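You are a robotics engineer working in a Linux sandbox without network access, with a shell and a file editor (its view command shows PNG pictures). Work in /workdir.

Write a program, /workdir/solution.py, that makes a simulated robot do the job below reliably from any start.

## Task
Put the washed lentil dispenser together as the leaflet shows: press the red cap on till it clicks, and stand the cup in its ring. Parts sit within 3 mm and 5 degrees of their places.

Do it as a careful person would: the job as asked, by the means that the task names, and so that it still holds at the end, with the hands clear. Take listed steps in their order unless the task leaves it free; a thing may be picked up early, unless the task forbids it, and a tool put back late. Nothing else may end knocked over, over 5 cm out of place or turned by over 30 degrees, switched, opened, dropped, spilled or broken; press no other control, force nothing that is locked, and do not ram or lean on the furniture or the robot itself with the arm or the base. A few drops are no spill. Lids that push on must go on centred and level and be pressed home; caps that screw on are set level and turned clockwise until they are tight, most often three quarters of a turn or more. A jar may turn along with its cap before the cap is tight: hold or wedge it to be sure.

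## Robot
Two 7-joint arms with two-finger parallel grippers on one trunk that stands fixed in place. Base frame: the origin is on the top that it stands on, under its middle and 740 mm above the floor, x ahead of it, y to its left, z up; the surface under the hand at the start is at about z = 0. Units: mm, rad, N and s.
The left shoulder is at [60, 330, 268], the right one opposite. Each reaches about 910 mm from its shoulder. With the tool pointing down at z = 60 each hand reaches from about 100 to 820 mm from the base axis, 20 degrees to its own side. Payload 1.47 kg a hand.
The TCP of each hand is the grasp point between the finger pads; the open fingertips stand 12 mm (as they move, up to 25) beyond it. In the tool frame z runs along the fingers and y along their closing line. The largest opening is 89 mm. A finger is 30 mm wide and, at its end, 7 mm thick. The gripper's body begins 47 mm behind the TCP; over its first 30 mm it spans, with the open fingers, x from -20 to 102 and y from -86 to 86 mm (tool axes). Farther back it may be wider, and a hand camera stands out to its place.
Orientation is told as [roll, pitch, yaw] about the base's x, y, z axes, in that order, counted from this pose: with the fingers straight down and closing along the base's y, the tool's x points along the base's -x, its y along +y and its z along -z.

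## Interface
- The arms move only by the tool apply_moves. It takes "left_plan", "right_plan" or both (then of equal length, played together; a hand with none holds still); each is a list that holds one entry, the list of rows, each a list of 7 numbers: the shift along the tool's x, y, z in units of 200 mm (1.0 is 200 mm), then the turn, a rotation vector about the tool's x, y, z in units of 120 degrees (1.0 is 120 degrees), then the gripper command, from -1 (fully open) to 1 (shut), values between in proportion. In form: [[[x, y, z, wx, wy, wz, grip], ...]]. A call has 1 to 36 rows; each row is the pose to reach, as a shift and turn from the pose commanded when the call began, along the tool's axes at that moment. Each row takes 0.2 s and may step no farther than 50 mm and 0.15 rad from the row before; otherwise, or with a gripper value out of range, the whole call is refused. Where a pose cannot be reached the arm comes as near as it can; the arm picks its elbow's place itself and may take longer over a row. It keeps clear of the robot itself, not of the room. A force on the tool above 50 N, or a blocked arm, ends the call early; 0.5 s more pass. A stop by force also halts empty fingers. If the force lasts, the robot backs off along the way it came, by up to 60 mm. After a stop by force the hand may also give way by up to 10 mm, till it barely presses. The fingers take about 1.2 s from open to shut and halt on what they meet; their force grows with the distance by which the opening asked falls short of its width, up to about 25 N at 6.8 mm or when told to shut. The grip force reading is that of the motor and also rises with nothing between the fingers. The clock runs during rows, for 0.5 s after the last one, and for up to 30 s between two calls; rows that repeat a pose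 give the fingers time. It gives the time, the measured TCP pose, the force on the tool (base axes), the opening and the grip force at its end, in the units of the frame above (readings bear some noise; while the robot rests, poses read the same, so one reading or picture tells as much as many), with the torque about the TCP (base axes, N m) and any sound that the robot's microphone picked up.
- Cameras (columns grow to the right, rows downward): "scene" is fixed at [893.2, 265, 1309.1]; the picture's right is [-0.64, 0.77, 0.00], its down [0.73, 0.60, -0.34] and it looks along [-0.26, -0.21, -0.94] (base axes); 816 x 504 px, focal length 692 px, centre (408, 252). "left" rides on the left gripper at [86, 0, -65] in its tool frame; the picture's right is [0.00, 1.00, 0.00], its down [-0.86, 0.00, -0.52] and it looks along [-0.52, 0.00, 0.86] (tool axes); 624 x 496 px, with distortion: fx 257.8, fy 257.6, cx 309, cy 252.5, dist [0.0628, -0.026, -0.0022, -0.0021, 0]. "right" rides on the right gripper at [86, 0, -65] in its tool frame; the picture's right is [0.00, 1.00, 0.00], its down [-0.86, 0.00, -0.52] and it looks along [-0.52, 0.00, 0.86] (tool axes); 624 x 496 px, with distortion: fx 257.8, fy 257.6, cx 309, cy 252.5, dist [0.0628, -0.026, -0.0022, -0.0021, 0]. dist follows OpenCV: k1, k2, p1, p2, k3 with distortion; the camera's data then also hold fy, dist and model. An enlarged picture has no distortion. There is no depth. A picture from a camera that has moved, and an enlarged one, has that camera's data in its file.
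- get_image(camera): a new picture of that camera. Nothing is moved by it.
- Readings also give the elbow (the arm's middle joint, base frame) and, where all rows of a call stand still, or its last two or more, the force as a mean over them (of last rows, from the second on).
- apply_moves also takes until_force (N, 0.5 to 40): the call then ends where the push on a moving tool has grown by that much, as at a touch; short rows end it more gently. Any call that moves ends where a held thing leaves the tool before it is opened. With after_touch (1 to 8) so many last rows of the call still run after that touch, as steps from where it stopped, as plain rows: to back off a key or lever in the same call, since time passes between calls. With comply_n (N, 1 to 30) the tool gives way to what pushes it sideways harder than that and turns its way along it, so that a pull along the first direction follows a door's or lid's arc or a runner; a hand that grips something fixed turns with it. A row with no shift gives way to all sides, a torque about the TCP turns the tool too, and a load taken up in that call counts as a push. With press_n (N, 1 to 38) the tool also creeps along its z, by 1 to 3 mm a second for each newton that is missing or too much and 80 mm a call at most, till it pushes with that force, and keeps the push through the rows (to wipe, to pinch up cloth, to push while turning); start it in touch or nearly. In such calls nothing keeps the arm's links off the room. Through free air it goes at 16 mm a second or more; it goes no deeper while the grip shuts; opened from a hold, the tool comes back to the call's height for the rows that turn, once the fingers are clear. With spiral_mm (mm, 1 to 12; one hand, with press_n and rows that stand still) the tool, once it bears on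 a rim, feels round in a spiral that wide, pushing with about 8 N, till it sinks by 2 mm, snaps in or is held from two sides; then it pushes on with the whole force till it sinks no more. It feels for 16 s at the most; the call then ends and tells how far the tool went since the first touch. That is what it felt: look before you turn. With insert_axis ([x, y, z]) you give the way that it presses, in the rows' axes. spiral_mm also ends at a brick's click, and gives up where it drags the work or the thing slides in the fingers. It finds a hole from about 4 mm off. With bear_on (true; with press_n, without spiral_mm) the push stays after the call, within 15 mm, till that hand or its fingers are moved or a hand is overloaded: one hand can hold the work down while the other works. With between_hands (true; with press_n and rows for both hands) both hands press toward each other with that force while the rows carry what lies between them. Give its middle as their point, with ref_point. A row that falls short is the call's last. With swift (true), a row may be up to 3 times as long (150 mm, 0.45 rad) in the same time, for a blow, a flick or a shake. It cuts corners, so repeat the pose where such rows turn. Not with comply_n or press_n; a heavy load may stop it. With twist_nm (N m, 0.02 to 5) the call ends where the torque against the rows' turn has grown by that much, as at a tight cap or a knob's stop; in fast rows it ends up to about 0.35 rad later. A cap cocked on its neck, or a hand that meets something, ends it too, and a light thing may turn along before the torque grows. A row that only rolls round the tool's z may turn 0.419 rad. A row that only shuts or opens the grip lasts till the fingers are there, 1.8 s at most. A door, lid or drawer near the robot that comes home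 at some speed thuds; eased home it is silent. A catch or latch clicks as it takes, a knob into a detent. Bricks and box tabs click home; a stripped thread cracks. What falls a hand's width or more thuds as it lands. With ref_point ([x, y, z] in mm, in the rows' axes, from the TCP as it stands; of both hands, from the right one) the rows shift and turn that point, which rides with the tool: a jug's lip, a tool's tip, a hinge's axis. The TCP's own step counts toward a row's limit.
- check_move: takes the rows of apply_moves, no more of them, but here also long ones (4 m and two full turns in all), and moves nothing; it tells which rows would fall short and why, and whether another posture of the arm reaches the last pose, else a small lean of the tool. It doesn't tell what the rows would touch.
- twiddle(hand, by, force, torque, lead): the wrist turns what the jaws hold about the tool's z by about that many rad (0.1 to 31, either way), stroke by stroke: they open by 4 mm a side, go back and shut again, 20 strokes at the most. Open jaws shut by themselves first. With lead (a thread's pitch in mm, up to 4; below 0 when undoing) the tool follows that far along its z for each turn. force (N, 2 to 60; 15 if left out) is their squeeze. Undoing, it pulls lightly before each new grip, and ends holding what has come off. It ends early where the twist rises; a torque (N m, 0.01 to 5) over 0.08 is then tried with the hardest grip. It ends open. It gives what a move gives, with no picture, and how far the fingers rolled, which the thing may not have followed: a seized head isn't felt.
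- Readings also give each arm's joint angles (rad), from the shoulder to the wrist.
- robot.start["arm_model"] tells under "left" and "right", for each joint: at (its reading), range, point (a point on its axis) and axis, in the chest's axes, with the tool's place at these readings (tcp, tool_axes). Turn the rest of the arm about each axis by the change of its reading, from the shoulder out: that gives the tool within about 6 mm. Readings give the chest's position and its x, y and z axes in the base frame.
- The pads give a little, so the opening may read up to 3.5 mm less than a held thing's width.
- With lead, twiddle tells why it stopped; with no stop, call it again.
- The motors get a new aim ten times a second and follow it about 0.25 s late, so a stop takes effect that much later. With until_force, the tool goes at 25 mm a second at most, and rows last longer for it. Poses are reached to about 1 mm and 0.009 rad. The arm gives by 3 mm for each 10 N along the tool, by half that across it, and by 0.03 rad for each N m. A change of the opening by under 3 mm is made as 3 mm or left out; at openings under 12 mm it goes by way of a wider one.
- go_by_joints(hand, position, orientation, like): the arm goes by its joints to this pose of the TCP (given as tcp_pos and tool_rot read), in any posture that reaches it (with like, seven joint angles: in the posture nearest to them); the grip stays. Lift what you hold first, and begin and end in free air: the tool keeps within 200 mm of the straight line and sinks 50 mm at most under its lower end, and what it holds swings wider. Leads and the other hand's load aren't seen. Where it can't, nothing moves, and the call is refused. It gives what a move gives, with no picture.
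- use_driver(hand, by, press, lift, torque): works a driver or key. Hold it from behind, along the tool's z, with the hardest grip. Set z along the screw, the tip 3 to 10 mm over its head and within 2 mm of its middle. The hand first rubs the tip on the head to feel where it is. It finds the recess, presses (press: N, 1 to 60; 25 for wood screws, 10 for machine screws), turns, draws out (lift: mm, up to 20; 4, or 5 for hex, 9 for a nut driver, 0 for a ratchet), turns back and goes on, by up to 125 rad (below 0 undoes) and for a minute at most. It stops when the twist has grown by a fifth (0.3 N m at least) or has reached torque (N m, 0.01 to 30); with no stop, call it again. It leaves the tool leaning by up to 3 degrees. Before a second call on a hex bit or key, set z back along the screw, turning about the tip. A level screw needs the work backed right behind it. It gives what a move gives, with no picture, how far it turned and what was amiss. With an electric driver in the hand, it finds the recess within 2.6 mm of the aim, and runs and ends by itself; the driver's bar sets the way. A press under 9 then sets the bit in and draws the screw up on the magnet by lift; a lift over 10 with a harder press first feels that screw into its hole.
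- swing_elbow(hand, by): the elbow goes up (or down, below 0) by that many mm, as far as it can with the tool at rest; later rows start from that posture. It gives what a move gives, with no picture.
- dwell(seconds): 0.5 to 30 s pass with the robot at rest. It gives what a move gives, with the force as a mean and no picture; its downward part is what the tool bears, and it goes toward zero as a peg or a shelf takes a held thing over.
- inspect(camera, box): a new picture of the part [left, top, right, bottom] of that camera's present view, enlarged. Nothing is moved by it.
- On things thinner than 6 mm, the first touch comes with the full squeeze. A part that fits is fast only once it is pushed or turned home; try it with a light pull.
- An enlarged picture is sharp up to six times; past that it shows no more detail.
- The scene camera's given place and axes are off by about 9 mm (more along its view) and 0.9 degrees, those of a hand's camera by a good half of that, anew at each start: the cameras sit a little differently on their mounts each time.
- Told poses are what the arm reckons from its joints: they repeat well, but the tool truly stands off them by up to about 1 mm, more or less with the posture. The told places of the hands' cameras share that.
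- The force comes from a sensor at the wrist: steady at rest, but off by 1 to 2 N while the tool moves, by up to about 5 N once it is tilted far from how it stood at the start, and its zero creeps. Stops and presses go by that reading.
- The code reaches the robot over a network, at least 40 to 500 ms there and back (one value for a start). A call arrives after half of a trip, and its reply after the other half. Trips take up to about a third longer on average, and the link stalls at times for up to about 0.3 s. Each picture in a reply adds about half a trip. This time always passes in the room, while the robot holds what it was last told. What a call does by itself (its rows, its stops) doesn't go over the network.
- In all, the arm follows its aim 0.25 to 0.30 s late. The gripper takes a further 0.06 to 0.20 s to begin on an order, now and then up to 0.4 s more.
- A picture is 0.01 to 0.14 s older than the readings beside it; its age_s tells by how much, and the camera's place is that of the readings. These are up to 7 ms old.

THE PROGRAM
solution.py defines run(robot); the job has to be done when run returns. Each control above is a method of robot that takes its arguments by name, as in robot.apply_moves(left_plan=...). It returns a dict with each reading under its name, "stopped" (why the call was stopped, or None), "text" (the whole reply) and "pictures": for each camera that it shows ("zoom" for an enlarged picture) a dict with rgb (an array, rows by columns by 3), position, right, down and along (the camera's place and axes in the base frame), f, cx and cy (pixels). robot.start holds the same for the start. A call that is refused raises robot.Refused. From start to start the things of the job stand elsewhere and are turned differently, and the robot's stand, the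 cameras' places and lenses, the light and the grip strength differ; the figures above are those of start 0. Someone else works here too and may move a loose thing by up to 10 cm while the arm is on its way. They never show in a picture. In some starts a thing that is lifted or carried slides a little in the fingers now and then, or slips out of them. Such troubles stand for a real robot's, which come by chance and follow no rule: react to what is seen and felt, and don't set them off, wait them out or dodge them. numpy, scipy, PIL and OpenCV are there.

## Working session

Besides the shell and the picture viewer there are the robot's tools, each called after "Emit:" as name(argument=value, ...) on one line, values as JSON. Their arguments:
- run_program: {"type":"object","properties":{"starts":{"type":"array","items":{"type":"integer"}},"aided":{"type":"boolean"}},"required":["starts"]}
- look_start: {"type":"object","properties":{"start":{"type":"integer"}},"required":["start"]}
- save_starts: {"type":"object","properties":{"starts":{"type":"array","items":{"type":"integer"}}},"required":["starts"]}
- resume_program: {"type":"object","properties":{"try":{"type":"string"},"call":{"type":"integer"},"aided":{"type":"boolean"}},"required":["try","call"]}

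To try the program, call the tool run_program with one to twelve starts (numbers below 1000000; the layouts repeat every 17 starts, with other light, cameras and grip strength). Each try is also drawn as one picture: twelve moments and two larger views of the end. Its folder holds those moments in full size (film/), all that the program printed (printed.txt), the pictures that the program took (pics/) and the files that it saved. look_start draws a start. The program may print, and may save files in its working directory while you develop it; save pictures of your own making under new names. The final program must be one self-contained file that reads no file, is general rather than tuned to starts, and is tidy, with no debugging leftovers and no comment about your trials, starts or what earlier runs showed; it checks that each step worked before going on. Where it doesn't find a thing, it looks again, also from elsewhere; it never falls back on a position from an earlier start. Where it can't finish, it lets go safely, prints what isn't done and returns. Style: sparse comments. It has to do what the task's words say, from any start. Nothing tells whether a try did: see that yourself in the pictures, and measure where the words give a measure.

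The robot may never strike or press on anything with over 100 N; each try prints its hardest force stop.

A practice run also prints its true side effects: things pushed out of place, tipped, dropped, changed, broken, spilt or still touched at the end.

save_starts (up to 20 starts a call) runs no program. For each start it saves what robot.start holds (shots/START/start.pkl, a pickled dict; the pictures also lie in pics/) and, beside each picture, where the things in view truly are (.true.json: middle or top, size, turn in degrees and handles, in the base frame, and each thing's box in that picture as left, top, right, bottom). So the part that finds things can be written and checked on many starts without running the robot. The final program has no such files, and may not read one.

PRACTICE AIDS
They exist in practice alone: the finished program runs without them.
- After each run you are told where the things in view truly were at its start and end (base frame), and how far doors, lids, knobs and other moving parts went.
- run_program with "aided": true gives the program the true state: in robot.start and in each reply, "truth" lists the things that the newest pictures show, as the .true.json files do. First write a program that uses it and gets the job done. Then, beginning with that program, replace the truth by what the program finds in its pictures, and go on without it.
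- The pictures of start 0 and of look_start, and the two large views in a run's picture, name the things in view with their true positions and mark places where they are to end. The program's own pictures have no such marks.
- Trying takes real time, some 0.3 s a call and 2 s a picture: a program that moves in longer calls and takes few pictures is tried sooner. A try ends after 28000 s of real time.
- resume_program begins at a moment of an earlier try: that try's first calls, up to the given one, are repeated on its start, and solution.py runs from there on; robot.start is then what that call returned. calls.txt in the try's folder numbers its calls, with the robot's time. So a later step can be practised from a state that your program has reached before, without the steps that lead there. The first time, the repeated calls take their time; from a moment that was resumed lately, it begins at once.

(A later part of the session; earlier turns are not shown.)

```bash
cd /workdir; sed -n 700,1180p solution.py
```

```text
    patch = (patch - ground).clip(0) * (seen > 0) * (spots[..., 0] < 780)
    patch = cv2.GaussianBlur(patch, (0, 0), 0.6 * size) - 0.9 * cv2.GaussianBlur(patch, (0, 0), 1.6 * size)
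    found = []
    while len(found) < count and patch.max() > 0.02:
        found.append(spots.reshape(-1, 3)[patch.argmax()])
        patch[norm(spots - found[-1]) < 0.8 * kind.patch + 15] = 0
    return found


def best_match(name, spot, views, covers, upset=False):
    """The best pose of the thing round the spot, whichever way it is turned."""
    loose = name in SEATS
    slack = (max(4, SHAPES[name].radius / 15), 6) if loose else ((8, 8, 3), (0.3, 0.3, 2))
    matches = []
    for T in sweep(name, resting_poses(name, upset), spot, KINDS[name].span, views):
        match = fit(name, T, views, covers, *slack)
        sunk = loose and apply(match.T, SHAPES[name].corners)[:, 2].min() < -4.5
        matches.append(match._replace(quality=match.quality * (1 - 0.15 * upset - 0.3 * sunk)))
    return best(matches)


def mount_correction(views, matches):
    """The camera's offset from its told place, such that all views put the thing in one place on the table."""
    posture_noise = np.diag([0.1] * 3 + [2e-6] * 3)
    roots = [np.linalg.cholesky(inv(inv(m.information + 1e-3 * np.eye(6)) + posture_noise)).T for m in matches]
    seen = [inv(view.T) @ match.T for view, match in zip(views, matches)]

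    def misses(x):
        correction, T = nudged(LEVEL, x[:6]), nudged(matches[0].T, x[6:])
        rows = [root @ difference(view.told @ correction @ S, T) for view, S, root in zip(views, seen, roots)]
        return np.concatenate(rows + [x[:6] / (4, 4, 8, 0.01, 0.01, 0.01), T[2, [0, 1, 3]] / (0.003, 0.003, 0.7)])

    x = least_squares(misses, np.zeros(12), x_scale=[1, 1, 1, 0.003, 0.003, 0.003] * 2).x
    return nudged(LEVEL, x[:6]), nudged(matches[0].T, x[6:])


# ---------------------------------------------------------------- kinematics and free space

OPEN = 88.8


def fingertip(gap):
    """How far the fingertips stand beyond the TCP."""
    return np.sqrt(55 ** 2 - (gap / 2 - 8.9) ** 2) - 30


def mirrored(balls):
    return np.array(balls + [(x, -y, z, r) for x, y, z, r in balls], float)


def finger_balls(gap):
    """The fingers as balls (x, y, z, radius) in the tool frame."""
    tip, half = fingertip(gap), gap / 2
    balls = [(x, half + 3.5, tip - back, 3.5) for x in np.linspace(-11.5, 11.5, 5) for back in (3.5, 10.5)]
    balls += [(x, half + 6.5, tip - back, 6.5) for x in (-8.5, 0, 8.5) for back in (21, 32)]
    return mirrored(balls + [(0, half + 15, tip - 46, 16)])


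def hand_balls(gap, margin=0, finger_margin=0):
    sides = [(0, gap / 2 + 25, fingertip(gap) - 63, 19), (0, 33, -69, 24), (0, 26, -97, 33), (0, 17, -128, 41),
             (0, 42, -162, 24)]
    middle = [(0, 0, -69, 24), (0, 0, -162, 45), (-40, 0, -102, 29), (86, 0, -65, 27), (62, 0, -103, 22),
              (0, 0, -205, 50), (0, 0, -255, 52)]
    return np.r_[finger_balls(gap) + (0, 0, 0, finger_margin), np.r_[mirrored(sides), middle] + (0, 0, 0, margin)]


def jaw_balls(gap):
    """What the hand's camera sees of the hand."""
    balls = hand_balls(gap)
    return balls[(balls[:, 2] > -70) & (balls[:, 0] < 50)]


@cache
def spread_points(name):
    """Points all over the part, as far from each other as can be."""
    points = np.r_[SHAPES[name].corners, SHAPES[name].samples[:, :3]]
    chosen, gaps = [], norm(points - SHAPES[name].centre)
    for _ in range(60):
        chosen.append(points[gaps.argmax()])
        gaps = np.minimum(gaps, norm(points - chosen[-1]))
    return np.array(chosen)


def load_balls(name, T):
    return carried(T, np.insert(spread_points(name), 3, 0, axis=1))


def carried(T, balls):
    points = apply(T, balls[..., :3])
    return np.concatenate([points, np.broadcast_to(balls[..., 3:], points.shape[:-1] + (1,))], axis=-1)


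def ball_room(A, b):
    """Least distance between each set of balls in A and the balls b."""
    squares = (A[..., :3] ** 2).sum(-1)[..., None] + (b[:, :3] ** 2).sum(-1) - 2 * A[..., :3] @ b[:, :3].T
    return (np.sqrt(np.abs(squares)) - A[..., 3:] - b[:, 3]).min((-1, -2))


class Chain:
    """An arm's kinematics, for many postures at a time."""

    def __init__(self, model, chest):
        self.zero = np.array(model["at"], float)
        self.low, self.high = np.array(model["range"], float).T
        self.points = apply(chest, model["point"])
        self.axes = unit(model["axis"]) @ chest[:3, :3].T
        self.tool = chest @ pose(model["tcp"], rot(rotvec(np.array(model["tool_axes"]).T)))
        self.twists = np.zeros((7, 4, 4))
        self.twists[:, :3, :3] = np.cross(np.eye(3), self.axes[:, None])
        self.twists[:, :3, 3] = np.cross(self.points, self.axes)
        self.shoulder = self.points[1]

    def forward(self, q):
        """The tool's pose, and each joint's point and axis."""
        T, points, axes = np.eye(4), [], []
        for k, K in enumerate(self.twists):
            d = (q[..., k] - self.zero[k])[..., None, None]
            T = T @ (np.eye(4) + np.sin(d) * K + (1 - np.cos(d)) * (K @ K))
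            points.append(apply(T, self.points[k]))
            axes.append(T[..., :3, :3] @ self.axes[k])
        return T @ self.tool, np.stack(points, -2), np.stack(axes, -2)

    def follow(self, q, goal, rounds=2, damping=1.0):
        """Postures that reach the goals with the least joint motion, and what is left of the way."""
        for k in range(rounds + 1):
            T, points, axes = self.forward(q)
            R = goal[..., :3, :3] @ np.swapaxes(T[..., :3, :3], -1, -2)
            left = np.concatenate([goal[..., :3, 3] - T[..., :3, 3],
                                   200 * rotvec(R.reshape(-1, 3, 3)).reshape(R.shape[:-1])], -1)
            if k == rounds:
                return q, norm(left)
            J = np.concatenate([np.cross(axes, T[..., None, :3, 3] - points), 200 * axes], -1)
            step = (J @ np.linalg.solve(np.swapaxes(J, -1, -2) @ J + damping * np.eye(6), left[..., None]))[..., 0]
            q = q + step / np.maximum(1, 2 * np.abs(step).max(-1, keepdims=True))

    def postures(self, goals, swivels=(0, -0.5, -1.1, 0.5, 1.1)):
        """For each goal, one posture for each way of holding the elbow, and two with the shoulder turned over."""
        way = goals[:, :3, 3] - 200 * goals[:, :3, 2] - self.shoulder
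        up = np.sign(self.axes[0, 2])
        q = np.zeros((len(goals), len(swivels), 7)) + (0, 0.3, 0, 1.6, 0, 1.2, 0)
        q[..., 0] = up * np.arctan2(way[:, 1], way[:, 0])[:, None] - 0.7 * np.array(swivels)
        q[..., 2] = swivels
        R = np.swapaxes(self.forward(q)[0][..., :3, :3], -1, -2) @ goals[:, None, :3, :3]
        roll = np.arctan2(R[..., 1, 0] - R[..., 0, 1], R[..., 0, 0] + R[..., 1, 1])
        q[..., 6] = roll * np.sign(self.axes[6] @ self.tool[:3, 2])
        q = self.follow(q, goals[:, None], 10, 200.0)[0]
        turned_over = q[:, -2:] * (1, -1, 1, 1, 1, 1, 1) + (np.pi, 0, np.pi, 0, 0, 0, 0)
        return (np.concatenate([q, turned_over], 1) + np.pi) % (2 * np.pi) - np.pi

    def margin(self, q):
        return np.minimum(q - self.low, self.high - q).min(-1)

    def link_balls(self, q):
        _, p, a = self.forward(q)
        shoulder, top, elbow, wrist = (p[..., k, :] for k in (1, 2, 3, 5))
        forearm = a[..., 4, :] * np.sign(((wrist - elbow) * a[..., 4, :]).sum(-1, keepdims=True))
        points = [shoulder + (top - shoulder) * share for share in (0.5, 0.8)] + [elbow]
        points += [wrist - forearm * back for back in (280, 210, 140, 70, 0)]
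        radii = np.broadcast_to([[70], [70], [85], [65], [58], [58], [64], [74]], q.shape[:-1] + (8, 1))
        return np.concatenate([np.stack(points, -2), radii], -1)

    def shoulder_balls(self, q):
        """The upper arm's bulge beside the shoulder joint; once it has swung past the leaflet, as it was there."""
        _, p, a = self.forward(np.maximum(q, np.r_[-0.8, self.low[1:]]))
        upper, aside = unit(p[..., 2, :] - self.shoulder), 68 * a[..., 1, :]
        points = np.stack([self.shoulder + aside + upper * length for length in (0, 50, 100)], -2)
        return np.insert(points, 3, 58, axis=-1)

    def strain(self, q):
        """A cost for postures near joint limits, stretched out or with the elbow far to a side."""
        margin = self.margin(q)
        cost = 2 * np.clip(0.5 - margin, 0, None) + 2 * np.clip(0.9 - q[..., 3], 0, None)
        cost += np.clip(0.4 - np.abs(q[..., 5]), 0, None) + 0.2 * np.abs(q[..., 2])
        return np.where(margin > 0.12, cost, np.inf)


# ---------------------------------------------------------------- grips

Grip = namedtuple("Grip", "T width opening cost blind")
BACK_OFF = at(z=-85)
CAMERA = (86, 0, -65)


def share_in_sight(name, T, width):
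    eye = apply(T, CAMERA)
    points, _, visible = SHAPES[name].outline(eye)
    return (visible & ~behind(carried(T, jaw_balls(width)), points, eye)).mean()


def pinches(name, centre, closing, approach, width, reaches, leans, slides=(0,), play=18, cost=0.0):
    """Grips round one closing line: the deepest one for each lean and slide that clears the part itself."""
    found, opening = [], min(width + play, OPEN)
    balls = np.concatenate([hand_balls(width + 3)] + [hand_balls(opening) - (0, 0, back, 0) for back in (0, 12, 30)])
    for lean, slide, flip in product(leans, slides, (1, -1)):
        z = rot(closing * np.radians(lean)) @ approach
        x = np.cross(closing, z)
        for k, reach in enumerate(reaches):
            T = pose(centre + x * slide + z * (reach - fingertip(width)), np.array([flip * x, flip * closing, z]).T)
            if (SHAPES[name].distance(apply(T, balls[:, :3])) > balls[:, 3] + 0.8).all():
                blind = share_in_sight(name, T, width) < 0.16
                extra = 0.25 * k + abs(lean) / 60 + abs(slide) / 40 + 3 * blind
                found.append(Grip(T, width, opening, cost + extra, blind))
                break
    return found


def all_grips():
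    def across(axis, degrees):
        return rot(axis * np.radians(degrees))

    leans, all_round = range(-30, 31, 10), range(-180, 180, 22)
    grips = {
        "tray": pinches("tray", (0, -50.2, 16), X, -Z, 31.5, (4.5, 2), (-10, 0, 10, 20, 30), (-7, 0)),
        "housing": pinches("housing", (0, 0, 68), X, -Z, 54, (12,), leans)
        + pinches("housing", (0, 0, 68), Y, -Z, 70, (12,), leans, cost=0.3),
        "wheel": pinches("wheel", (0, 0, 21), Y, -Z, 2.6, (9, 6), (0, -8, 8), play=14)
        + pinches("wheel", (0, 0, 19), Y, -Z, 2.6, (6, 3), (-90, -65, -45, 45, 65, 90), play=14, cost=1)
        + pinches("wheel", (0, 0, 0), X, -Z, 46, (7,), (0, 22, 45, 68), cost=2),
        "axle": [],
        "cap": pinches("cap", (-9, 0, 0), Y, -Z, 22, (2.3,), (0,), (8.5,), play=14, cost=0.6)
        + pinches("cap", (-10, 0, 0), Y, -Z, 22, (7,), (0, -10, -20), (8, 10), play=14)
        + pinches("cap", (-9, 0, 0), Y, -Z, 22, (5, 2), all_round, (-10, 0, 10), play=14, cost=2)
        + pinches("cap", (-5, 0, 0), Y, -Z, 22, (2,), (40, 45, 50), play=14, cost=2.5)
        + pinches("cap", (-9, 0, 0), X, -Z, 18, (6,), (0,), play=14, cost=0.5),
        "hopper": pinches("hopper", (40.6, 0, 80), X, -Z, 2.7, (12, 8), range(-60, 61, 15))
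        + pinches("hopper", (0, 40.6, 80), Y, -Z, 2.7, (12, 8), range(-60, 61, 15)),
        "sieve": pinches("sieve", (39.6, 0, 16), X, -Z, 8.8, (6, 3), leans, play=14)
        + pinches("sieve", (0, 39.6, 16), Y, -Z, 8.8, (6, 3), leans, play=14),
        "lid": [],
        "cup": pinches("cup", (0, -60, 39), X, -Z, 4.5, (9,), range(-30, 76, 15))
        + pinches("cup", (0, -68, 41), X, -Z, 4.5, (5,), range(15, 36, 5), cost=0.3)
        + pinches("cup", (0, -75, 39), X, -Z, 4.5, (14,), range(10, 21, 5), cost=0.3),
    }
    for closing, width in ((X, 54), (Y, 70)):
        grips["housing"] += pinches("housing", (0, 0, 47), closing, -Z, width, (8, 0, -8), all_round, cost=1.5)
    for roll in range(-30, 46, 15):
        R = across(X, roll)
        grips["axle"] += pinches("axle", (11, 0, 0), R @ Y, -R @ Z, 38, (8, 5), (0,), (-6,), cost=abs(roll) / 60)
        grips["axle"] += pinches("axle", (11, 0, 0), R @ Y, -R @ Z, 38, (5,), (-10, 10, 20, 30), (-7, -10), cost=0.3)
        grips["axle"] += pinches("axle", (11, 0, 0), R @ Y, -R @ Z, 38, (6,), (60, 90, -45), cost=1.5)
        grips["lid"] += pinches("lid", (0, 0, 21), across(Z, roll) @ X, -Z, 24, (8, 5, 2), leans)
    for yaw in range(0, 180, 30):
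        for height in (34, 14):
            grips["cup"] += pinches("cup", (0, 0, height), across(Z, yaw) @ X, -Z, 50, (8,), all_round, cost=0.8)
    return {name: wide + [grip._replace(opening=grip.width + 7, cost=grip.cost + 1) for grip in wide if grip.cost < 1]
            for name, wide in grips.items()}


class World:
    """Where things are believed to be."""

    def __init__(self):
        self.places = {"room": np.eye(4), "unseen": np.eye(4)}
        self.fitted = []

    def put(self, name, T):
        """Notes a thing's place; the fitted parts go with the stand."""
        for part in self.fitted if name == "stand" else ():
            self.places[part] = T @ inv(self.places[name]) @ self.places[part]
        self.places[name] = T

    def room(self, balls, skip=(), enough=50.0):
        """Least distance between each set of balls and the things, as far as it is less than enough."""
        flat = balls.reshape(-1, 4)
        room = np.minimum(flat[:, 2] - flat[:, 3], enough)
        for name, T in self.places.items():
            if name not in skip:
                shape, local = SHAPES[name], apply(inv(T), flat[:, :3])
                close = shape.beyond(local) - flat[:, 3] < room
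                room[close] = np.minimum(room[close], shape.distance(local[close]) - flat[close, 3])
        return room.reshape(balls.shape[:-1]).min(-1)

    def covers(self, T):
        """The things that may hide something at this place."""
        return {name: place for name, place in self.places.items()
                if name in ("stand", *SEATS) and norm((place - T)[:2, 3]) < 100 + SHAPES[name].radius}


# ---------------------------------------------------------------- arms

TRAVEL_ROOM = 22.0
JOINT_WEIGHTS = np.array([1.0, 1.0, 0.7, 0.7, 0.5, 0.5, 0.25])
LONGEST_LEG = np.array([0.7, 0.7, 0.9, 0.9, 1.2, 1.2, 2.8])


def downward(azimuth, pitch=0.0, side=0.0):
    """The hand from above, its camera toward the azimuth and its fingers swung that way by the pitch."""
    return turn(Z, azimuth) @ turn(Y, -pitch) @ turn(X, 180 + side)


class Link:
    """Passes calls to the robot and keeps its latest readings."""

    def __init__(self, robot):
        self.robot, self.reading, self.last = robot, dict(robot.start), None
        self.clicked = False

    def call(self, control, **arguments):
        try:
            reply = getattr(self.robot, control)(**arguments)
        except self.robot.Refused as refusal:
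            raise Setback(f"{control} was refused: {refusal}")
        self.reading.update(reply)
        self.last = control
        self.clicked |= any(sound in reply["text"].partition("heard:")[2] for sound in ("snap", "click"))
        return reply


class Arm:
    def __init__(self, link, world, side):
        start = link.reading
        self.link, self.world, self.side, self.other = link, world, side, None
        chest = pose(start["chest position"], rot(rotvec(np.array(start["chest axes"]).T)))
        self.chain = Chain(start["arm_model"][side], chest)
        self.lens = {key: value for key, value in start["pictures"][side].items() if key != "rgb"}
        self.size = np.array(start["pictures"][side]["rgb"].shape[1::-1])
        self.mount = inv(self.T) @ camera_pose(self.lens)
        self.correction = np.eye(4)
        self.opening = OPEN
        self.held, self.pinch, self.hold, self.settled_hold, self.clarity = None, None, None, None, 0.0
        self.way_out, self.rest, self.bumps = [], np.zeros(3), np.zeros((0, 7))
        self.outward = np.sign(self.chain.shoulder[1])
        homes = self.chain.postures((pose(self.chain.shoulder + (290, 10 * self.outward, 130)) @ downward(0))[None])[0]
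        self.home = homes[self.strain(homes).argmin()]
        self.parked = self.balls(self.home)

    def read(self, name):
        return np.array(self.link.reading[f"{self.side}_{name}"], float)

    @property
    def T(self):
        return pose(self.read("tcp_pos"), Rotation.from_euler("xyz", self.read("tool_rot")).as_matrix()) @ DOWN

    @property
    def q(self):
        return self.read("joint angles")

    @property
    def gap(self):
        return float(self.read("finger_gap"))

    @property
    def force(self):
        return self.read("wrist_force")

    @property
    def grip_now(self):
        return self.pinch._replace(T=inv(self.hold))

    def hand(self):
        balls = hand_balls(self.gap)
        return balls if self.held is None else np.r_[balls, load_balls(self.held, self.hold)]

    def balls(self, q=None):
        q = self.q if q is None else q
        base = [(*self.chain.shoulder[:2], z, 80) for z in (70, 170, 270)]
        return np.r_[carried(self.chain.forward(q)[0], self.hand()), self.chain.link_balls(q), base]

    def room(self, q):
        """Least distance of the arm, hand and load from everything else, for each posture."""
        hand = carried(self.chain.forward(q)[0], self.hand())
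        whole = np.concatenate([hand, self.chain.link_balls(q)], -2)
        return np.min([self.world.room(whole), ball_room(whole, self.other.balls()),
                       ball_room(hand, self.balls()[-3:]), self.bump_room(q)], axis=0)

    def bump_room(self, q):
        """Distance from the postures in which the arm has met something unknown."""
        return 100 * norm((q[..., None, :] - self.bumps) * JOINT_WEIGHTS).min(-1, initial=1)

    def shoulder_room(self, q):
        others = set(SHAPES) - {"leaflet" if "leaflet" in self.world.places else "unseen"}
        return self.world.room(self.chain.shoulder_balls(q), others, 10)

    def strain(self, q):
        """A cost for awkward postures and for those in which the shoulder brushes the leaflet."""
        room = self.shoulder_room(q)
        return self.chain.strain(q) + 0.16 * (10 - room) + 7 * ramp(room, 6, 2) + 15 * ramp(self.bump_room(q), 40, 25)

    def route(self, goal, margin=TRAVEL_ROOM):
        """Postures that lead to the goal through free space, found on a lazily checked roadmap."""
        ends = np.array([self.q, goal])
        tools, slack = self.chain.forward(ends)[0], np.minimum(self.room(ends) - 2, margin)
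        raised = [self.chain.follow(ends, at(z=rise) @ tools, 6, 200.0)[0] for rise in (50, 110, 190)]
        known = np.concatenate([ends, *raised])
        spread = RNG.dirichlet(np.full(8, 0.3), 150) @ known + RNG.normal(0, 0.3, (150, 7)) - 0.2 * np.eye(7)[1]
        nodes = np.r_[known[2:], spread]
        nodes = nodes[(self.chain.margin(nodes) > 0.1) & (self.shoulder_room(nodes) >= self.shoulder_room(ends).min())]
        nodes = np.r_[ends, nodes[self.room(nodes) > margin + 5]]
        lengths = norm((nodes[:, None] - nodes) * JOINT_WEIGHTS) + 0.2
        checked = set()
        while len(checked) < 500:
            before = dijkstra(lengths, indices=1, return_predecessors=True)[1]
            if before[0] < 0:
                break
            path = [0]
            while path[-1] != 1:
                path.append(before[path[-1]])
            for a, b in zip(path, path[1:]):
                if (a, b) not in checked:
                    checked |= {(a, b), (b, a)}
                    qs = np.linspace(nodes[a], nodes[b], 2 + int(lengths[a, b] / 0.03))
                    needed = (slack + 60 * norm((qs[:, None] - ends) * JOINT_WEIGHTS)).min(1)
                    if (self.room(qs) < np.minimum(needed, margin)).any():
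                        lengths[a, b] = lengths[b, a] = 0
                        break
            else:
                return nodes[path]
        if margin > 12:
            return self.route(goal, margin - 4)
        raise NoWay(f"no free way for the {self.side} arm")

    def go(self, q):
        """One leg by the joints; tells why it stopped, if it did."""
        T = self.chain.forward(q)[0] @ DOWN
        angles = Rotation.from_matrix(T[:3, :3]).as_euler("xyz")
        try:
            return self.link.call("go_by_joints", hand=self.side, position=T[:3, 3].tolist(),
                                  orientation=angles.tolist(), like=q.tolist())["stopped"]
        except Setback:
            return self.play(self.chain.forward(np.linspace(self.q, q, 37)[1:])[0])

    def travel(self, goal):
        """Goes to a posture; with a load in short, and so slow, legs."""
        route, longest = self.route(goal), LONGEST_LEG * (0.17 if self.held else 1)
        for a, b in zip(route, route[1:]):
            legs = np.linspace(a, b, 1 + int(np.ceil((np.abs(b - a) / longest).max())))
            for before, q in zip(legs, legs[1:]):
                stopped = self.go(q)
                if stopped and "left the tool" not in stopped:
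                    self.bumps = np.r_[self.bumps, [self.q]]
                    self.go(before)
                if stopped:
                    raise Setback(f"the {self.side} arm was stopped: {stopped}")

    def visit(self, tools):
        """Goes to the first of these tool poses that is easy to reach."""
        tools = np.array(tools)
        q, miss = self.chain.follow(self.chain.postures(tools), tools[:, None])
        room = self.room(q)
        cost = 0.3 * np.arange(len(tools))[:, None] + 0.3 * norm((q - self.q) * JOINT_WEIGHTS) + self.strain(q)
        cost = np.where((miss < 1) & (room > TRAVEL_ROOM), cost + 20 / room.clip(1, 60), np.inf).ravel()
        if cost.min() == np.inf:
            raise NoWay(f"the {self.side} arm cannot get there")
        self.travel(q.reshape(-1, 7)[cost.argmin()])

    def park(self):
        if np.abs(self.q - self.home).max() > 0.2:
            self.travel(self.home)

    def azimuth(self, point):
        return heading(point - self.chain.shoulder)

    def aimed(self, orientation, point, distance):
        """The tool pose of that orientation from which the camera sees the point clear of the fingers."""
        return pose(point) @ orientation @ pose(-apply(self.mount, distance * unit((0, -0.2, 1))))

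    def look(self, points):
        """An enlarged picture that holds these points."""
        if self.link.last not in ("dwell", "inspect"):
            self.link.call("dwell", seconds=0.5)
        local = apply(inv(self.T @ self.mount @ self.correction), points)
        flat = np.clip(local[:, :2] / np.maximum(local[:, 2:], 1), -1.3, 1.3)
        squares = (flat ** 2).sum(1, keepdims=True)
        k1, k2 = self.lens.get("dist", (0, 0))[:2]
        pixels = self.lens["f"] * flat * (1 + k1 * squares + k2 * squares ** 2) + (self.lens["cx"], self.lens["cy"])
        low, high = np.clip(pixels.min(0), 0, self.size), np.clip(pixels.max(0), 0, self.size)
        half = np.clip(((high - low) / self.size).max(), 1 / 7, 0.95) * self.size / 2
        middle = np.clip((low + high) / 2, half, self.size - half)
        reply = self.link.call("inspect", camera=self.side, box=np.r_[middle - half, middle + half].tolist())
        return View(reply["pictures"]["zoom"], self.correction, carried(self.T, jaw_balls(self.gap)))

    def assess(self, paths, hands, skip):
        """A cost and the postures for each path of straight tool moves; the cost is infinite where it can't be done."""
        costs, postures = np.full(len(paths), np.inf), np.zeros((*paths.shape[:2], 7))
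        live = np.flatnonzero((paths[:, :, 2, 2] < -0.25).all(1)
                              & (norm(apply(paths, -150 * Z) - self.chain.shoulder) < 790).all(1))
        if not len(live):
            return costs, postures
        dense = np.concatenate(np.linspace(paths[live, :-1], paths[live, 1:], 6), axis=1)
        room = self.world.room(carried(dense, hands[live, None]), [*skip, "unseen"], 10).min(1)
        live, room = live[room > 0.6], room[room > 0.6]
```

```bash
cd /workdir; sed -n 1180,1650p solution.py
```

```text
        live, room = live[room > 0.6], room[room > 0.6]
        if not len(live):
            return costs, postures
        q, track, cost = self.chain.postures(paths[live, 0]), [], 0
        for k in range(paths.shape[1]):
            q, miss = self.chain.follow(q, paths[live, k, None], 4)
            links = self.chain.link_balls(q)
            free = np.minimum(self.world.room(links, ["unseen"]), ball_room(links, self.other.parked))
            swing = np.abs(q - track[-1]).max(-1) if track else 0 * miss
            possible = (miss < 0.3) & (free > 10) & (swing < 0.9)
            cost = np.maximum(cost, np.where(possible, self.strain(q) + 10 / free.clip(1, 50), np.inf))
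            track.append(q)
        costs[live] = cost.min(1) + 1.5 / room.clip(1, 10) + 1.5 * (1 + paths[live, 0, 2, 2])
        postures[live] = np.stack(track, 2)[np.arange(len(live)), cost.argmin(1)]
        return costs, postures

    def rows(self, poses):
        grip = 1 - 2 * self.opening / OPEN
        local = inv(self.T) @ np.array(poses)
        turns = rotvec(local[:, :3, :3]) / np.radians(120)
        return [np.c_[local[:, :3, 3] / 200, turns, np.full(len(local), grip)].tolist()]

    def play(self, poses, **options):
        return self.link.call("apply_moves", **{f"{self.side}_plan": self.rows(poses)}, **options)["stopped"]

    def nudge(self, shifts, **options):
        """Rows that count from the pose last commanded, so that a push is kept."""
        self.play([pose(shift) @ self.T for shift in shifts], **options)

    def move(self, goal, step=30.0, **options):
        """A straight move; tells why it stopped, if it did."""
        while True:
            poses = between(self.T, goal, step)
            stopped = self.play(poses[:36], **options)
            if stopped or len(poses) <= 36:
                return stopped

    def glide(self, goal, step=30.0, **options):
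        stopped = self.move(goal, step, **options)
        if stopped or not near(self.T, goal, 5, 2):
            raise Setback(f"the {self.side} hand fell short: {stopped}")

    def settle(self, goal):
        for _ in range(3):
            if not near(self.T, goal, 3, 2):
                self.glide(goal, 5, until_force=7)
            elif not near(self.T, goal, 0.3, 0.2):
                self.glide(goal)

    def relax(self):
        """Gives way until the hand bears no more than it did in free air."""
        for _ in range(3):
            if norm(self.force - self.rest) > 1.6:
                self.nudge([0.35 * (self.force - self.rest)] * 2)

    def grip(self, opening):
        if opening != self.opening:
            self.opening = opening
            self.play([self.T])

    def rise(self):
        """Goes straight up until there is room to travel."""
        for _ in range(4):
            goal = at(z=35) @ self.T
            if self.room(self.q[None])[0] > TRAVEL_ROOM or self.chain.follow(self.q, goal, 4)[1] > 1:
                return
            self.move(goal)


# ---------------------------------------------------------------- choosing grips and ways

Way = namedtuple("Way", "cost arm grip tools postures part offsets")
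LIFT = at(z=140)


def cheapest(ways):
    return min(ways, key=lambda way: way.cost, default=None)


def used(ways, arm, count=None):
    """The grips in this arm's ways, the cheapest first; of too many, the best few and a random choice of the rest."""
    grips = list({id(way.grip): way.grip for way in sorted(ways, key=lambda way: way.cost) if way.arm is arm}.values())
    return grips[:3] + [grips[k] for k in 3 + RNG.permutation(len(grips[3:]))[:count]]


def followed(firsts, seconds):
    """Those of the first ways after which one of the second can follow in the same grip, at the cost of both."""
    costs = {(way.arm, id(way.grip)): way.cost for way in sorted(seconds, key=lambda way: -way.cost)}
    return [way._replace(cost=way.cost + costs[way.arm, id(way.grip)])
            for way in firsts if (way.arm, id(way.grip)) in costs]


def aloft(T):
    return at(z=max(0, 175 - T[2, 3])) @ T


def rate(arm, options, skip, margins=(0, 0)):
    """The possible ones among ways that have no postures yet."""
    widths = {(way.grip.opening, way.grip.width + 1) for way in options}
    hands = {pair: np.r_[hand_balls(pair[0], *margins), finger_balls(pair[1])] for pair in widths}
    ways = []
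    for first in range(0, len(options), 200):
        batch = options[first:first + 200]
        costs, postures = arm.assess(np.array([way.tools for way in batch]),
                                     np.array([hands[way.grip.opening, way.grip.width + 1] for way in batch]), skip)
        ways += [way._replace(cost=way.cost + cost, postures=q)
                 for way, cost, q in zip(batch, costs, postures) if cost < np.inf]
    return ways


def ways_to_take(arm, name, places, grips):
    """Ways to come down on the part at each of these places and lift it; backward, they set it down."""
    options = []
    for T, grip, S in product(places, grips, SEATS[name].turns):
        G = T @ S @ grip.T
        if G[2, 2] < -0.25:
            tools = [aloft(G @ BACK_OFF), G @ BACK_OFF, G, LIFT @ G]
            options.append(Way(grip.cost, arm, grip, tools, None, T @ S, None))
    return rate(arm, options, [name])


def ways_to_fit(arm, name, seat, grips, finger_margin):
    """Ways to bring the part to its seat and draw the hand back."""
    ways, loose = [], [other for other in SEATS if other not in arm.world.fitted and other != name]
    for offsets in WAYS_IN[name]:
        corners = dict.fromkeys([*offsets, (*offsets[-1][:2], 0), (0, 0, 0)])
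        stops = np.array([seat @ pose(corner) for corner in corners])
        swept = load_balls(name, np.concatenate(np.linspace(stops[:-1], stops[1:], 6)))
        if arm.world.room(swept, set(SHAPES) - {"leaflet", *loose}).min() > 4:
            options = []
            for grip, S in product(grips, [TIPPED] if name == "tray" else SEATS[name].turns):
                G = stops @ S @ grip.T
                if G[0, 2, 2] < -0.25:
                    tools = [*G, G[-1] @ BACK_OFF, aloft(G[-1] @ BACK_OFF)]
                    options.append(Way(len(offsets) - 2, arm, grip, tools, None, S, offsets))
            ways += rate(arm, options, [name], (3, finger_margin))
    return ways


def finger_on(face, orientation):
    """The tool pose of that orientation whose shut fingertips touch the middle of a face that looks along +x."""
    corners = np.array(list(product((-14, 14), (-6.5, 6.5), [fingertip(0) - 1])))
    depth = apply(orientation, corners)[:, 0]
    touching = corners[depth < depth.min() + 2].mean(0)
    return face @ at(apply(orientation, touching)[0] - depth.min() + 1, 0, 0) @ orientation @ pose(-touching)


def ways_to_push(arm, face):
    """Ways to set the shut fingers on a face."""
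    options, shut = [], Grip(None, 0, 0, 0, False)
    for lean, side, roll in product((12, 25, 40, 55), range(-60, 61, 20), range(0, 360, 90)):
        orientation = turn(X, side) @ turn(Y, lean) @ downward(roll)
        tools = [finger_on(face @ at(*offset), orientation) for offset in ((30, 0, 55), (18, 0, 0), (0, 0, 0))]
        options.append(Way(0.3 * (roll == 180), arm, shut, tools, None, orientation, None))
    return rate(arm, options, ["axle", "cap"])


def with_backing(way, backings):
    """The cheapest backing way that keeps clear of this way's arm, and the cost of the two."""
    def body(one, k):
        return np.r_[carried(one.tools[k], hand_balls(one.grip.opening)), one.arm.chain.link_balls(one.postures[k])]

    if not backings:
        return np.inf, None
    own = np.concatenate([body(way, k) for k in (1, 2)])
    room = ball_room(np.array([np.r_[body(backing, 0), body(backing, 2)] for backing in backings]), own)
    costs = np.where(room > 6, np.array([backing.cost for backing in backings]) + 25 / room.clip(1, 40), np.inf)
    crossing = 4 * ramp((backings[0].tools[2] - way.tools[2])[1, 3] * way.arm.outward, 30, 80)
    return way.cost + costs.min() + crossing, backings[costs.argmin()]


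def free_places(world, name, count, attitude=None):
    """Level places, on a board or on the bare table, where the part could be set down with room round it."""
    if attitude is None:
        attitude = {"wheel": turn(X, 45), "axle": turn(Y, -13.5)}.get(name, LEVEL)
    attitude = pose(R=attitude[:3, :3]) @ pose(-SHAPES[name].centre)
    attitude = at(z=-apply(attitude, SHAPES[name].corners)[:, 2].min()) @ attitude
    outline = apply(attitude, spread_points(name)) * (1, 1, 0)
    foot = outline + 6 * unit(outline) + 4 * Z
    shadow = np.insert(np.r_[outline, outline / 2] + 22 * Z, 3, 0, axis=1)
    boards, places = [board for board in world.places if "board" in board], []
    for _ in range(3000):
        T = at(RNG.uniform(350, 610), RNG.uniform(-480, 380)) @ turn(Z, RNG.uniform(0, 360))
        raised = np.zeros(len(foot))
        for board in boards:
            raised += SHAPES[board].distance(apply(inv(world.places[board]) @ T, foot)) < 0
        if raised.min() == raised.max() and world.room(carried(T, shadow), [name, "unseen", *boards]) > 18:
            places.append(at(z=9 * raised[0]) @ T @ attitude)
            if len(places) == count:
                break
    return places


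# ---------------------------------------------------------------- looking

LIKELY, POSSIBLE = 0.3, 0.22
NO_MATCH = Match(None, POSSIBLE, 0, None)
STEEP = 200
STAR = np.r_[np.eye(3), -np.eye(3)]


def around(name, T, margin=12.0):
    """Corners of a box round the thing."""
    shape = SHAPES[name]
    return apply(T, list(product(*zip(shape.low - margin, shape.high + margin))))


class Eyes:
    """Keeps the places of things up to date with the hands' cameras."""

    def __init__(self, world, arms):
        self.world, self.places, self.arms = world, world.places, arms

    def arm_for(self, point):
        arm = min(self.arms, key=lambda arm: norm(point - arm.chain.shoulder) + 1000 * bool(arm.held))
        arm.other.park()
        return arm

    def from_two_sides(self, arm, centre, distances, extent):
        views = []
        for side in (-17, 17):
            arm.visit([arm.aimed(downward(azimuth, pitch, side * arm.outward), centre, distance)
                       for azimuth in (0, arm.azimuth(centre)) for distance in distances for pitch in (31, 38, 15)])
            views.append(arm.look(centre + extent))
        return views

    def overview(self, arm, centre):
        """Two wide pictures of the table round a point, and then six close ones."""
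        views = self.from_two_sides(arm, centre, (520, 450), square(230, 350, 0))
        return views + [arm.look(centre + (x, y, 0) + square(110, 120, 0)) for x in (-105, 105) for y in (-225, 0, 225)]

    def from_all_round(self, arm, points):
        """Four pictures that hold these points."""
        arm.other.park()
        middle, views = (points.min(0) + points.max(0)) / 2, []
        for swing, pitch, side in ((0, 40, 0), (100, 0, 0), (0, 5, 22), (-100, 0, 0)):
            azimuth = arm.azimuth(middle) + swing
            with suppress(NoWay):
                arm.visit([arm.aimed(downward(azimuth + extra, pitch + lean, side), middle, distance)
                           for lean in (0, 15) for distance in (330, 380, 430) for extra in (0, 15, -15, -0.3 * swing)])
            views.append(arm.look(points))
        return views

    def best_match(self, name, spot, views, upset=False):
        """The best match round a spot; it counts for less if hardly seen or within another part."""
        match = best_match(name, spot, views, self.world.covers(pose(spot)), upset)
        if name in SEATS and self.world.room(load_balls(name, match.T), set(SHAPES) - {"leaflet", "stand"}) < -10:
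            return NO_MATCH
        within = any(SHAPES[other].beyond(apply(inv(T) @ match.T, SHAPES[name].centre)) == 0
                     for other, T in self.places.items() if other in SEATS and other != name)
        doubt = min(1, match.seen / 0.8) * (0.7 if within else 1)
        return match._replace(quality=match.quality * (doubt if name in SEATS else 1))

    def close_match(self, name, spot):
        """The best match round a spot in two new pictures from close by."""
        extent = (SHAPES[name].radius + KINDS[name].span) * STAR
        try:
            views = self.from_two_sides(self.arm_for(spot), spot, (290, 350, 410), extent)
        except NoWay:
            return NO_MATCH
        return best(self.best_match(name, spot, views, upset) for upset in {False, bool(KINDS[name].upset)})

    def pick_out(self, name, overviews):
        """The best match among the spots of the thing's colour; doubtful ones get a closer look."""
        sure, tried = KINDS[name].sure, []
        spots = [ranked for views in overviews for ranked in enumerate(colour_spots(name, views[:2], self.places))]
        for rank, spot in sorted(spots, key=lambda ranked: ranked[0]):
            views = [view for views in overviews for view in views if view.shows(spot[None])[0]][-4:]
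            match = self.best_match(name, spot, views)
            if match.quality > sure:
                return match
            tried.append((match.quality - 0.1 * rank, match, spot))
        found = best([NO_MATCH] + [match for _, match, _ in tried])
        for _, _, spot in sorted(tried, key=lambda one: -one[0])[:3 * (name in SEATS)]:
            if found.quality < sure:
                found = best([found, self.close_match(name, spot)])
        return found

    def search(self, name):
        """Finds a thing anew: at its last place, round that place, then all over the table."""
        last = spot = apply(self.places.get(name, at(480)), SHAPES[name].centre)
        found = NO_MATCH
        for _ in range(4 * (name in SEATS)):
            found = best([found, self.close_match(name, spot)])
            if found.T is None or norm(apply(found.T, SHAPES[name].centre) - spot) < 15:
                break
            spot = apply(found.T, SHAPES[name].centre)
        for x, y in (np.clip(last[:2], (420, -400), (560, 400)), (530, 290), (530, -290), (400, 0)):
            if found.quality < KINDS[name].sure - 0.05:
                centre = np.array([x, y, 20.0])
                found = best([found, self.pick_out(name, [self.overview(self.arm_for(centre), centre)])])
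        if found.T is None:
            raise Missing(name, "is nowhere to be seen")
        self.world.put(name, found.T)
        if name + " rest" not in self.places:
            self.note_rest(name)

    def survey(self):
        centres = [np.array([530, 290 * arm.outward, 20.0]) for arm in self.arms]
        overviews = [self.overview(self.arm_for(centre), centre) for centre in centres]
        self.note("stand", best(self.pick_out("stand", [views]) for views in overviews))
        if "stand" not in self.places:
            self.search("stand")
        for arm, views in list(zip(self.arms, overviews))[::-1]:
            self.calibrate(arm)
            for view in views:
                view.T = view.told @ arm.correction
        for name, centre, pitches in (("leaflet", (190, 0, 130), (-15, 0)), ("basket", (305, -590, 80), (10, 20))):
            arm.visit([arm.aimed(downward(azimuth, pitch), centre, distance)
                       for distance in (500, 450) for pitch in pitches for azimuth in (0, -30, 30, 60, -60)])
            self.note(name, best_match(name, np.array(centre), [arm.look(centre + 270 * STAR)], {}))
        for name in ("sieve", "wheel", "cup", "cap", "tray", "axle", "lid", "housing", "hopper"):
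            self.note(name, self.pick_out(name, overviews))
        for arm, views in zip(self.arms, overviews):
            self.note(f"{arm.side} board", self.pick_out(f"{arm.side} board", [views[:2]]))

    def note(self, name, match):
        if match.quality > POSSIBLE:
            self.places[name] = match.T
            self.note_rest(name)

    def note_rest(self, name):
        """The small parts lie in rests, which the fingers have to keep clear of."""
        if name + " rest" in SHAPES:
            T = self.places[name]
            self.places[name + " rest"] = pose(T[:3, 3]) @ turn(Z, heading(T[:3, 0]))

    def calibrate(self, arm):
        """Measures how the hand's camera sits on its mount, from four views of the stand."""
        stand = self.places["stand"]
        views = self.from_all_round(arm, around("stand", stand, 20))
        for mm, degrees in ((11, 2), (4, 1), (2.5, 0.7), (1.5, 0.5)):
            matches = [fit("stand", stand, [view], {}, mm, degrees) for view in views]
            correction, stand = mount_correction(views, matches)
            for view in views:
                view.T = view.told @ correction
        if not all(match.quality > LIKELY and near(match.T, stand, 3, 1) for match in matches):
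            raise Setback("the views of the stand disagree")
        arm.correction, self.places["stand"] = correction, stand

    def review(self):
        """Looks the dispenser over, and gives the fitted parts that have left their places."""
        names, gone = ["stand", *self.world.fitted], []
        points = np.concatenate([around(name, self.places[name]) for name in names])
        views = self.from_all_round(self.arm_for(points.mean(0)), points)
        for name in names:
            guess = self.places[name]
            covers = {other: T for other, T in self.world.covers(guess).items() if other not in gone}
            match = fit(name, guess, views, covers, 2, 2)
            if name == "stand":
                self.world.put(name, match.T)
            elif match.seen > 0.4 and match.quality < 0.18 and not (name == "wheel" and "axle" in names):
                gone.append(name)
        return gone

    def match(self, arm, name, guess, views, *slack):
        covers = self.world.covers(guess) | ({arm.held: arm.T @ arm.hold} if arm.held else {})
        return fit(name, guess, views, covers, *slack)

    def see(self, arm, name, guess, mm, degrees, views=None):
        """The pose of a thing that should be near the guess."""
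        match = self.match(arm, name, guess, views or [arm.look(around(name, guess))], mm, degrees)
        if match.quality < 0.7 * KINDS[name].sure:
            raise Missing(name)
        return match.T

    def watch(self, arm, name, guess, views):
        """Adds a picture to the views of a part that should lie still, and measures it in all of them."""
        views.append(arm.look(around(name, guess)))
        if len(views) > 1:
            self.see(arm, name, guess, 2, 2, views[-1:])
        T = self.places[name] = self.see(arm, name, guess, 4, 4, views)
        if not near(T, guess, 10, 15):
            raise Setback(f"the {name} has moved")
        return T

    def see_held(self, arm, view=None):
        """Measures how the part sits between the fingers; if it matches worse than before, it may have slid."""
        if arm.gap < 1:
            raise Setback(f"the {arm.held} has slipped out")
        if arm.pinch.blind:
            return
        name, guess, axes = arm.held, arm.T @ arm.settled_hold, arm.T[:3, :3]
        mm, degrees = np.array([[5, 2.5, 5], [3, 8, 3]])
        wide = None if view else arm.look(around(name, guess, 20))
        share, slid = 0.3 if view else 0.5, None
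        match = self.match(arm, name, guess, [view or wide], share * mm, share * degrees, axes)
        if match.quality < 0.8 * arm.clarity:
            wide = wide or arm.look(around(name, guess, 20))
            slides = [arm.T @ at(x, 0, z) @ turn(Y, swing) @ arm.settled_hold
                      for x, z in ((0, 0), (0, 10), (-10, 4), (10, 4)) for swing in (0, -20, 20)]
            slid = max((self.match(arm, name, T, [wide], mm, degrees, axes) for T in slides),
                       key=lambda one: one.quality * min(one.seen, 0.2))
            if slid.quality > 1.2 * match.quality and slid.seen > 0.12:
                match = slid
        if match.quality < POSSIBLE:
            raise Fumbled(f"the {name} cannot be made out in the hand")
        arm.hold, arm.clarity = inv(arm.T) @ match.T, match.quality
        if match is slid or not view:
            arm.settled_hold = arm.hold
        if match is slid and not near(match.T, guess, 4, 4):
            raise Setback(f"the {name} has slid in the fingers")

    def see_stand(self, arm, views=None):
        """Notes the stand's place; a view of little of it, or from low down, only tells whether it has stayed."""
        guess = self.places["stand"]
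        views = views or [arm.look(around("stand", guess))]
        stayed, moved = (self.match(arm, "stand", guess, views, (mm, mm, 0.1), (0.03, 0.03, 0.6 * mm))
                         for mm in (0.5, 5))
        match = moved if moved.quality > (1.2 if len(views) == 1 else 1) * stayed.quality else stayed
        if match.seen > 0.05 and (match.quality < POSSIBLE or not near(match.T, guess, 10, 4)):
            raise Missing("stand")
        if match.seen > 0.15 and views[0].eye[2] > STEEP:
            self.world.put("stand", match.T)

    def see_mate(self, arm, name, views):
        """The part's seat, going by the thing it goes on as far as that is in plain view."""
        mate = SEATS[name].mate
        tilt, least = (0.1, 0.15) if mate == "stand" else (0.3, 0.07)
        match = self.match(arm, mate, self.places[mate], views, (1.5, 1.5, 0.4), (tilt, tilt, 1.5))
        if match.seen > 0.18 and match.quality < POSSIBLE:
            raise Missing(mate)
        plain = match.seen > least and match.quality > POSSIBLE and (mate != "stand" or views[0].eye[2] > STEEP)
        return (match.T if plain else self.places[mate]) @ SEATS[name].T

    def see_seat(self, arm):
        """Measures the held part and what it goes on in one picture, and gives the seat."""
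        mate = SEATS[arm.held].mate
        view = arm.look(np.r_[around(arm.held, arm.T @ arm.hold, 6), around(mate, self.places[mate], 6)])
        self.see_held(arm, view)
        return self.see_mate(arm, arm.held, [view])

    def face(self, arm, T, bearings, pitches, distances):
        """Aims the camera at a part from one of these bearings in its own frame, if the arm can."""
        with suppress(NoWay):
            arm.visit([arm.aimed(downward(heading(T[:3, 0]) + bearing, pitch), T[:3, 3], distance)
                       for bearing, pitch, distance in product(bearings, pitches, distances)])

    def look_over(self, arm, name):
        """Pictures of a part that has been let go, with what it sits on."""
        T, mate, views = self.places[name], SEATS[name].mate, []
        stand = around("stand", self.places["stand"])
        if name in ("tray", "cup"):
            for side in (-1, 1):
                self.face(arm, T, side * np.array([45, 70, 25, 95, 0, 120]) - 90, (-22, -10, 2), (300, 370))
                views.append(arm.look(stand))
        elif name == "lid":
            views = self.from_all_round(arm, np.r_[stand, around(name, T)])
        elif name in ("axle", "cap"):
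            self.face(arm, T, (90, -90, 120, -60, 60, -120, 0, 180), (20, 35), (210,))
        self.see_stand(arm, views)
        return views or [arm.look(np.r_[around(name, T), around(mate, self.places[mate], 4)])]


# ---------------------------------------------------------------- the job

KNOB_FACE, CAP_FACE = at(22), turn(Z, 180) @ at(18)
Plan = namedtuple("Plan", "cost take down")

# Where a part is lined up, one go after another: two shifts across its way in, and a roll.
SHIFTS = [(0, 0, 0), (0, 0, 3.5), (0, 0, -3.5), (1.2, 0, 0), (-1.2, 0, 0), (0, 1.2, 0), (0, -1.2, 0)]
WHEEL_SHIFTS = [(x, 0, 0) for x in (0, 0.7, -0.7, 0, 1.4, -1.4, 0.35, -0.35)]


def aligned(name, T, reference):
    """The same pose of the part, counted so that it is turned least from the reference."""
    return min((T @ S for S in SEATS[name].turns), key=lambda one: apart(one, reference)[1])


def roll_of(name, T, seat):
    return np.degrees(rotvec((inv(seat) @ aligned(name, T, seat))[:3, :3])[0])
```

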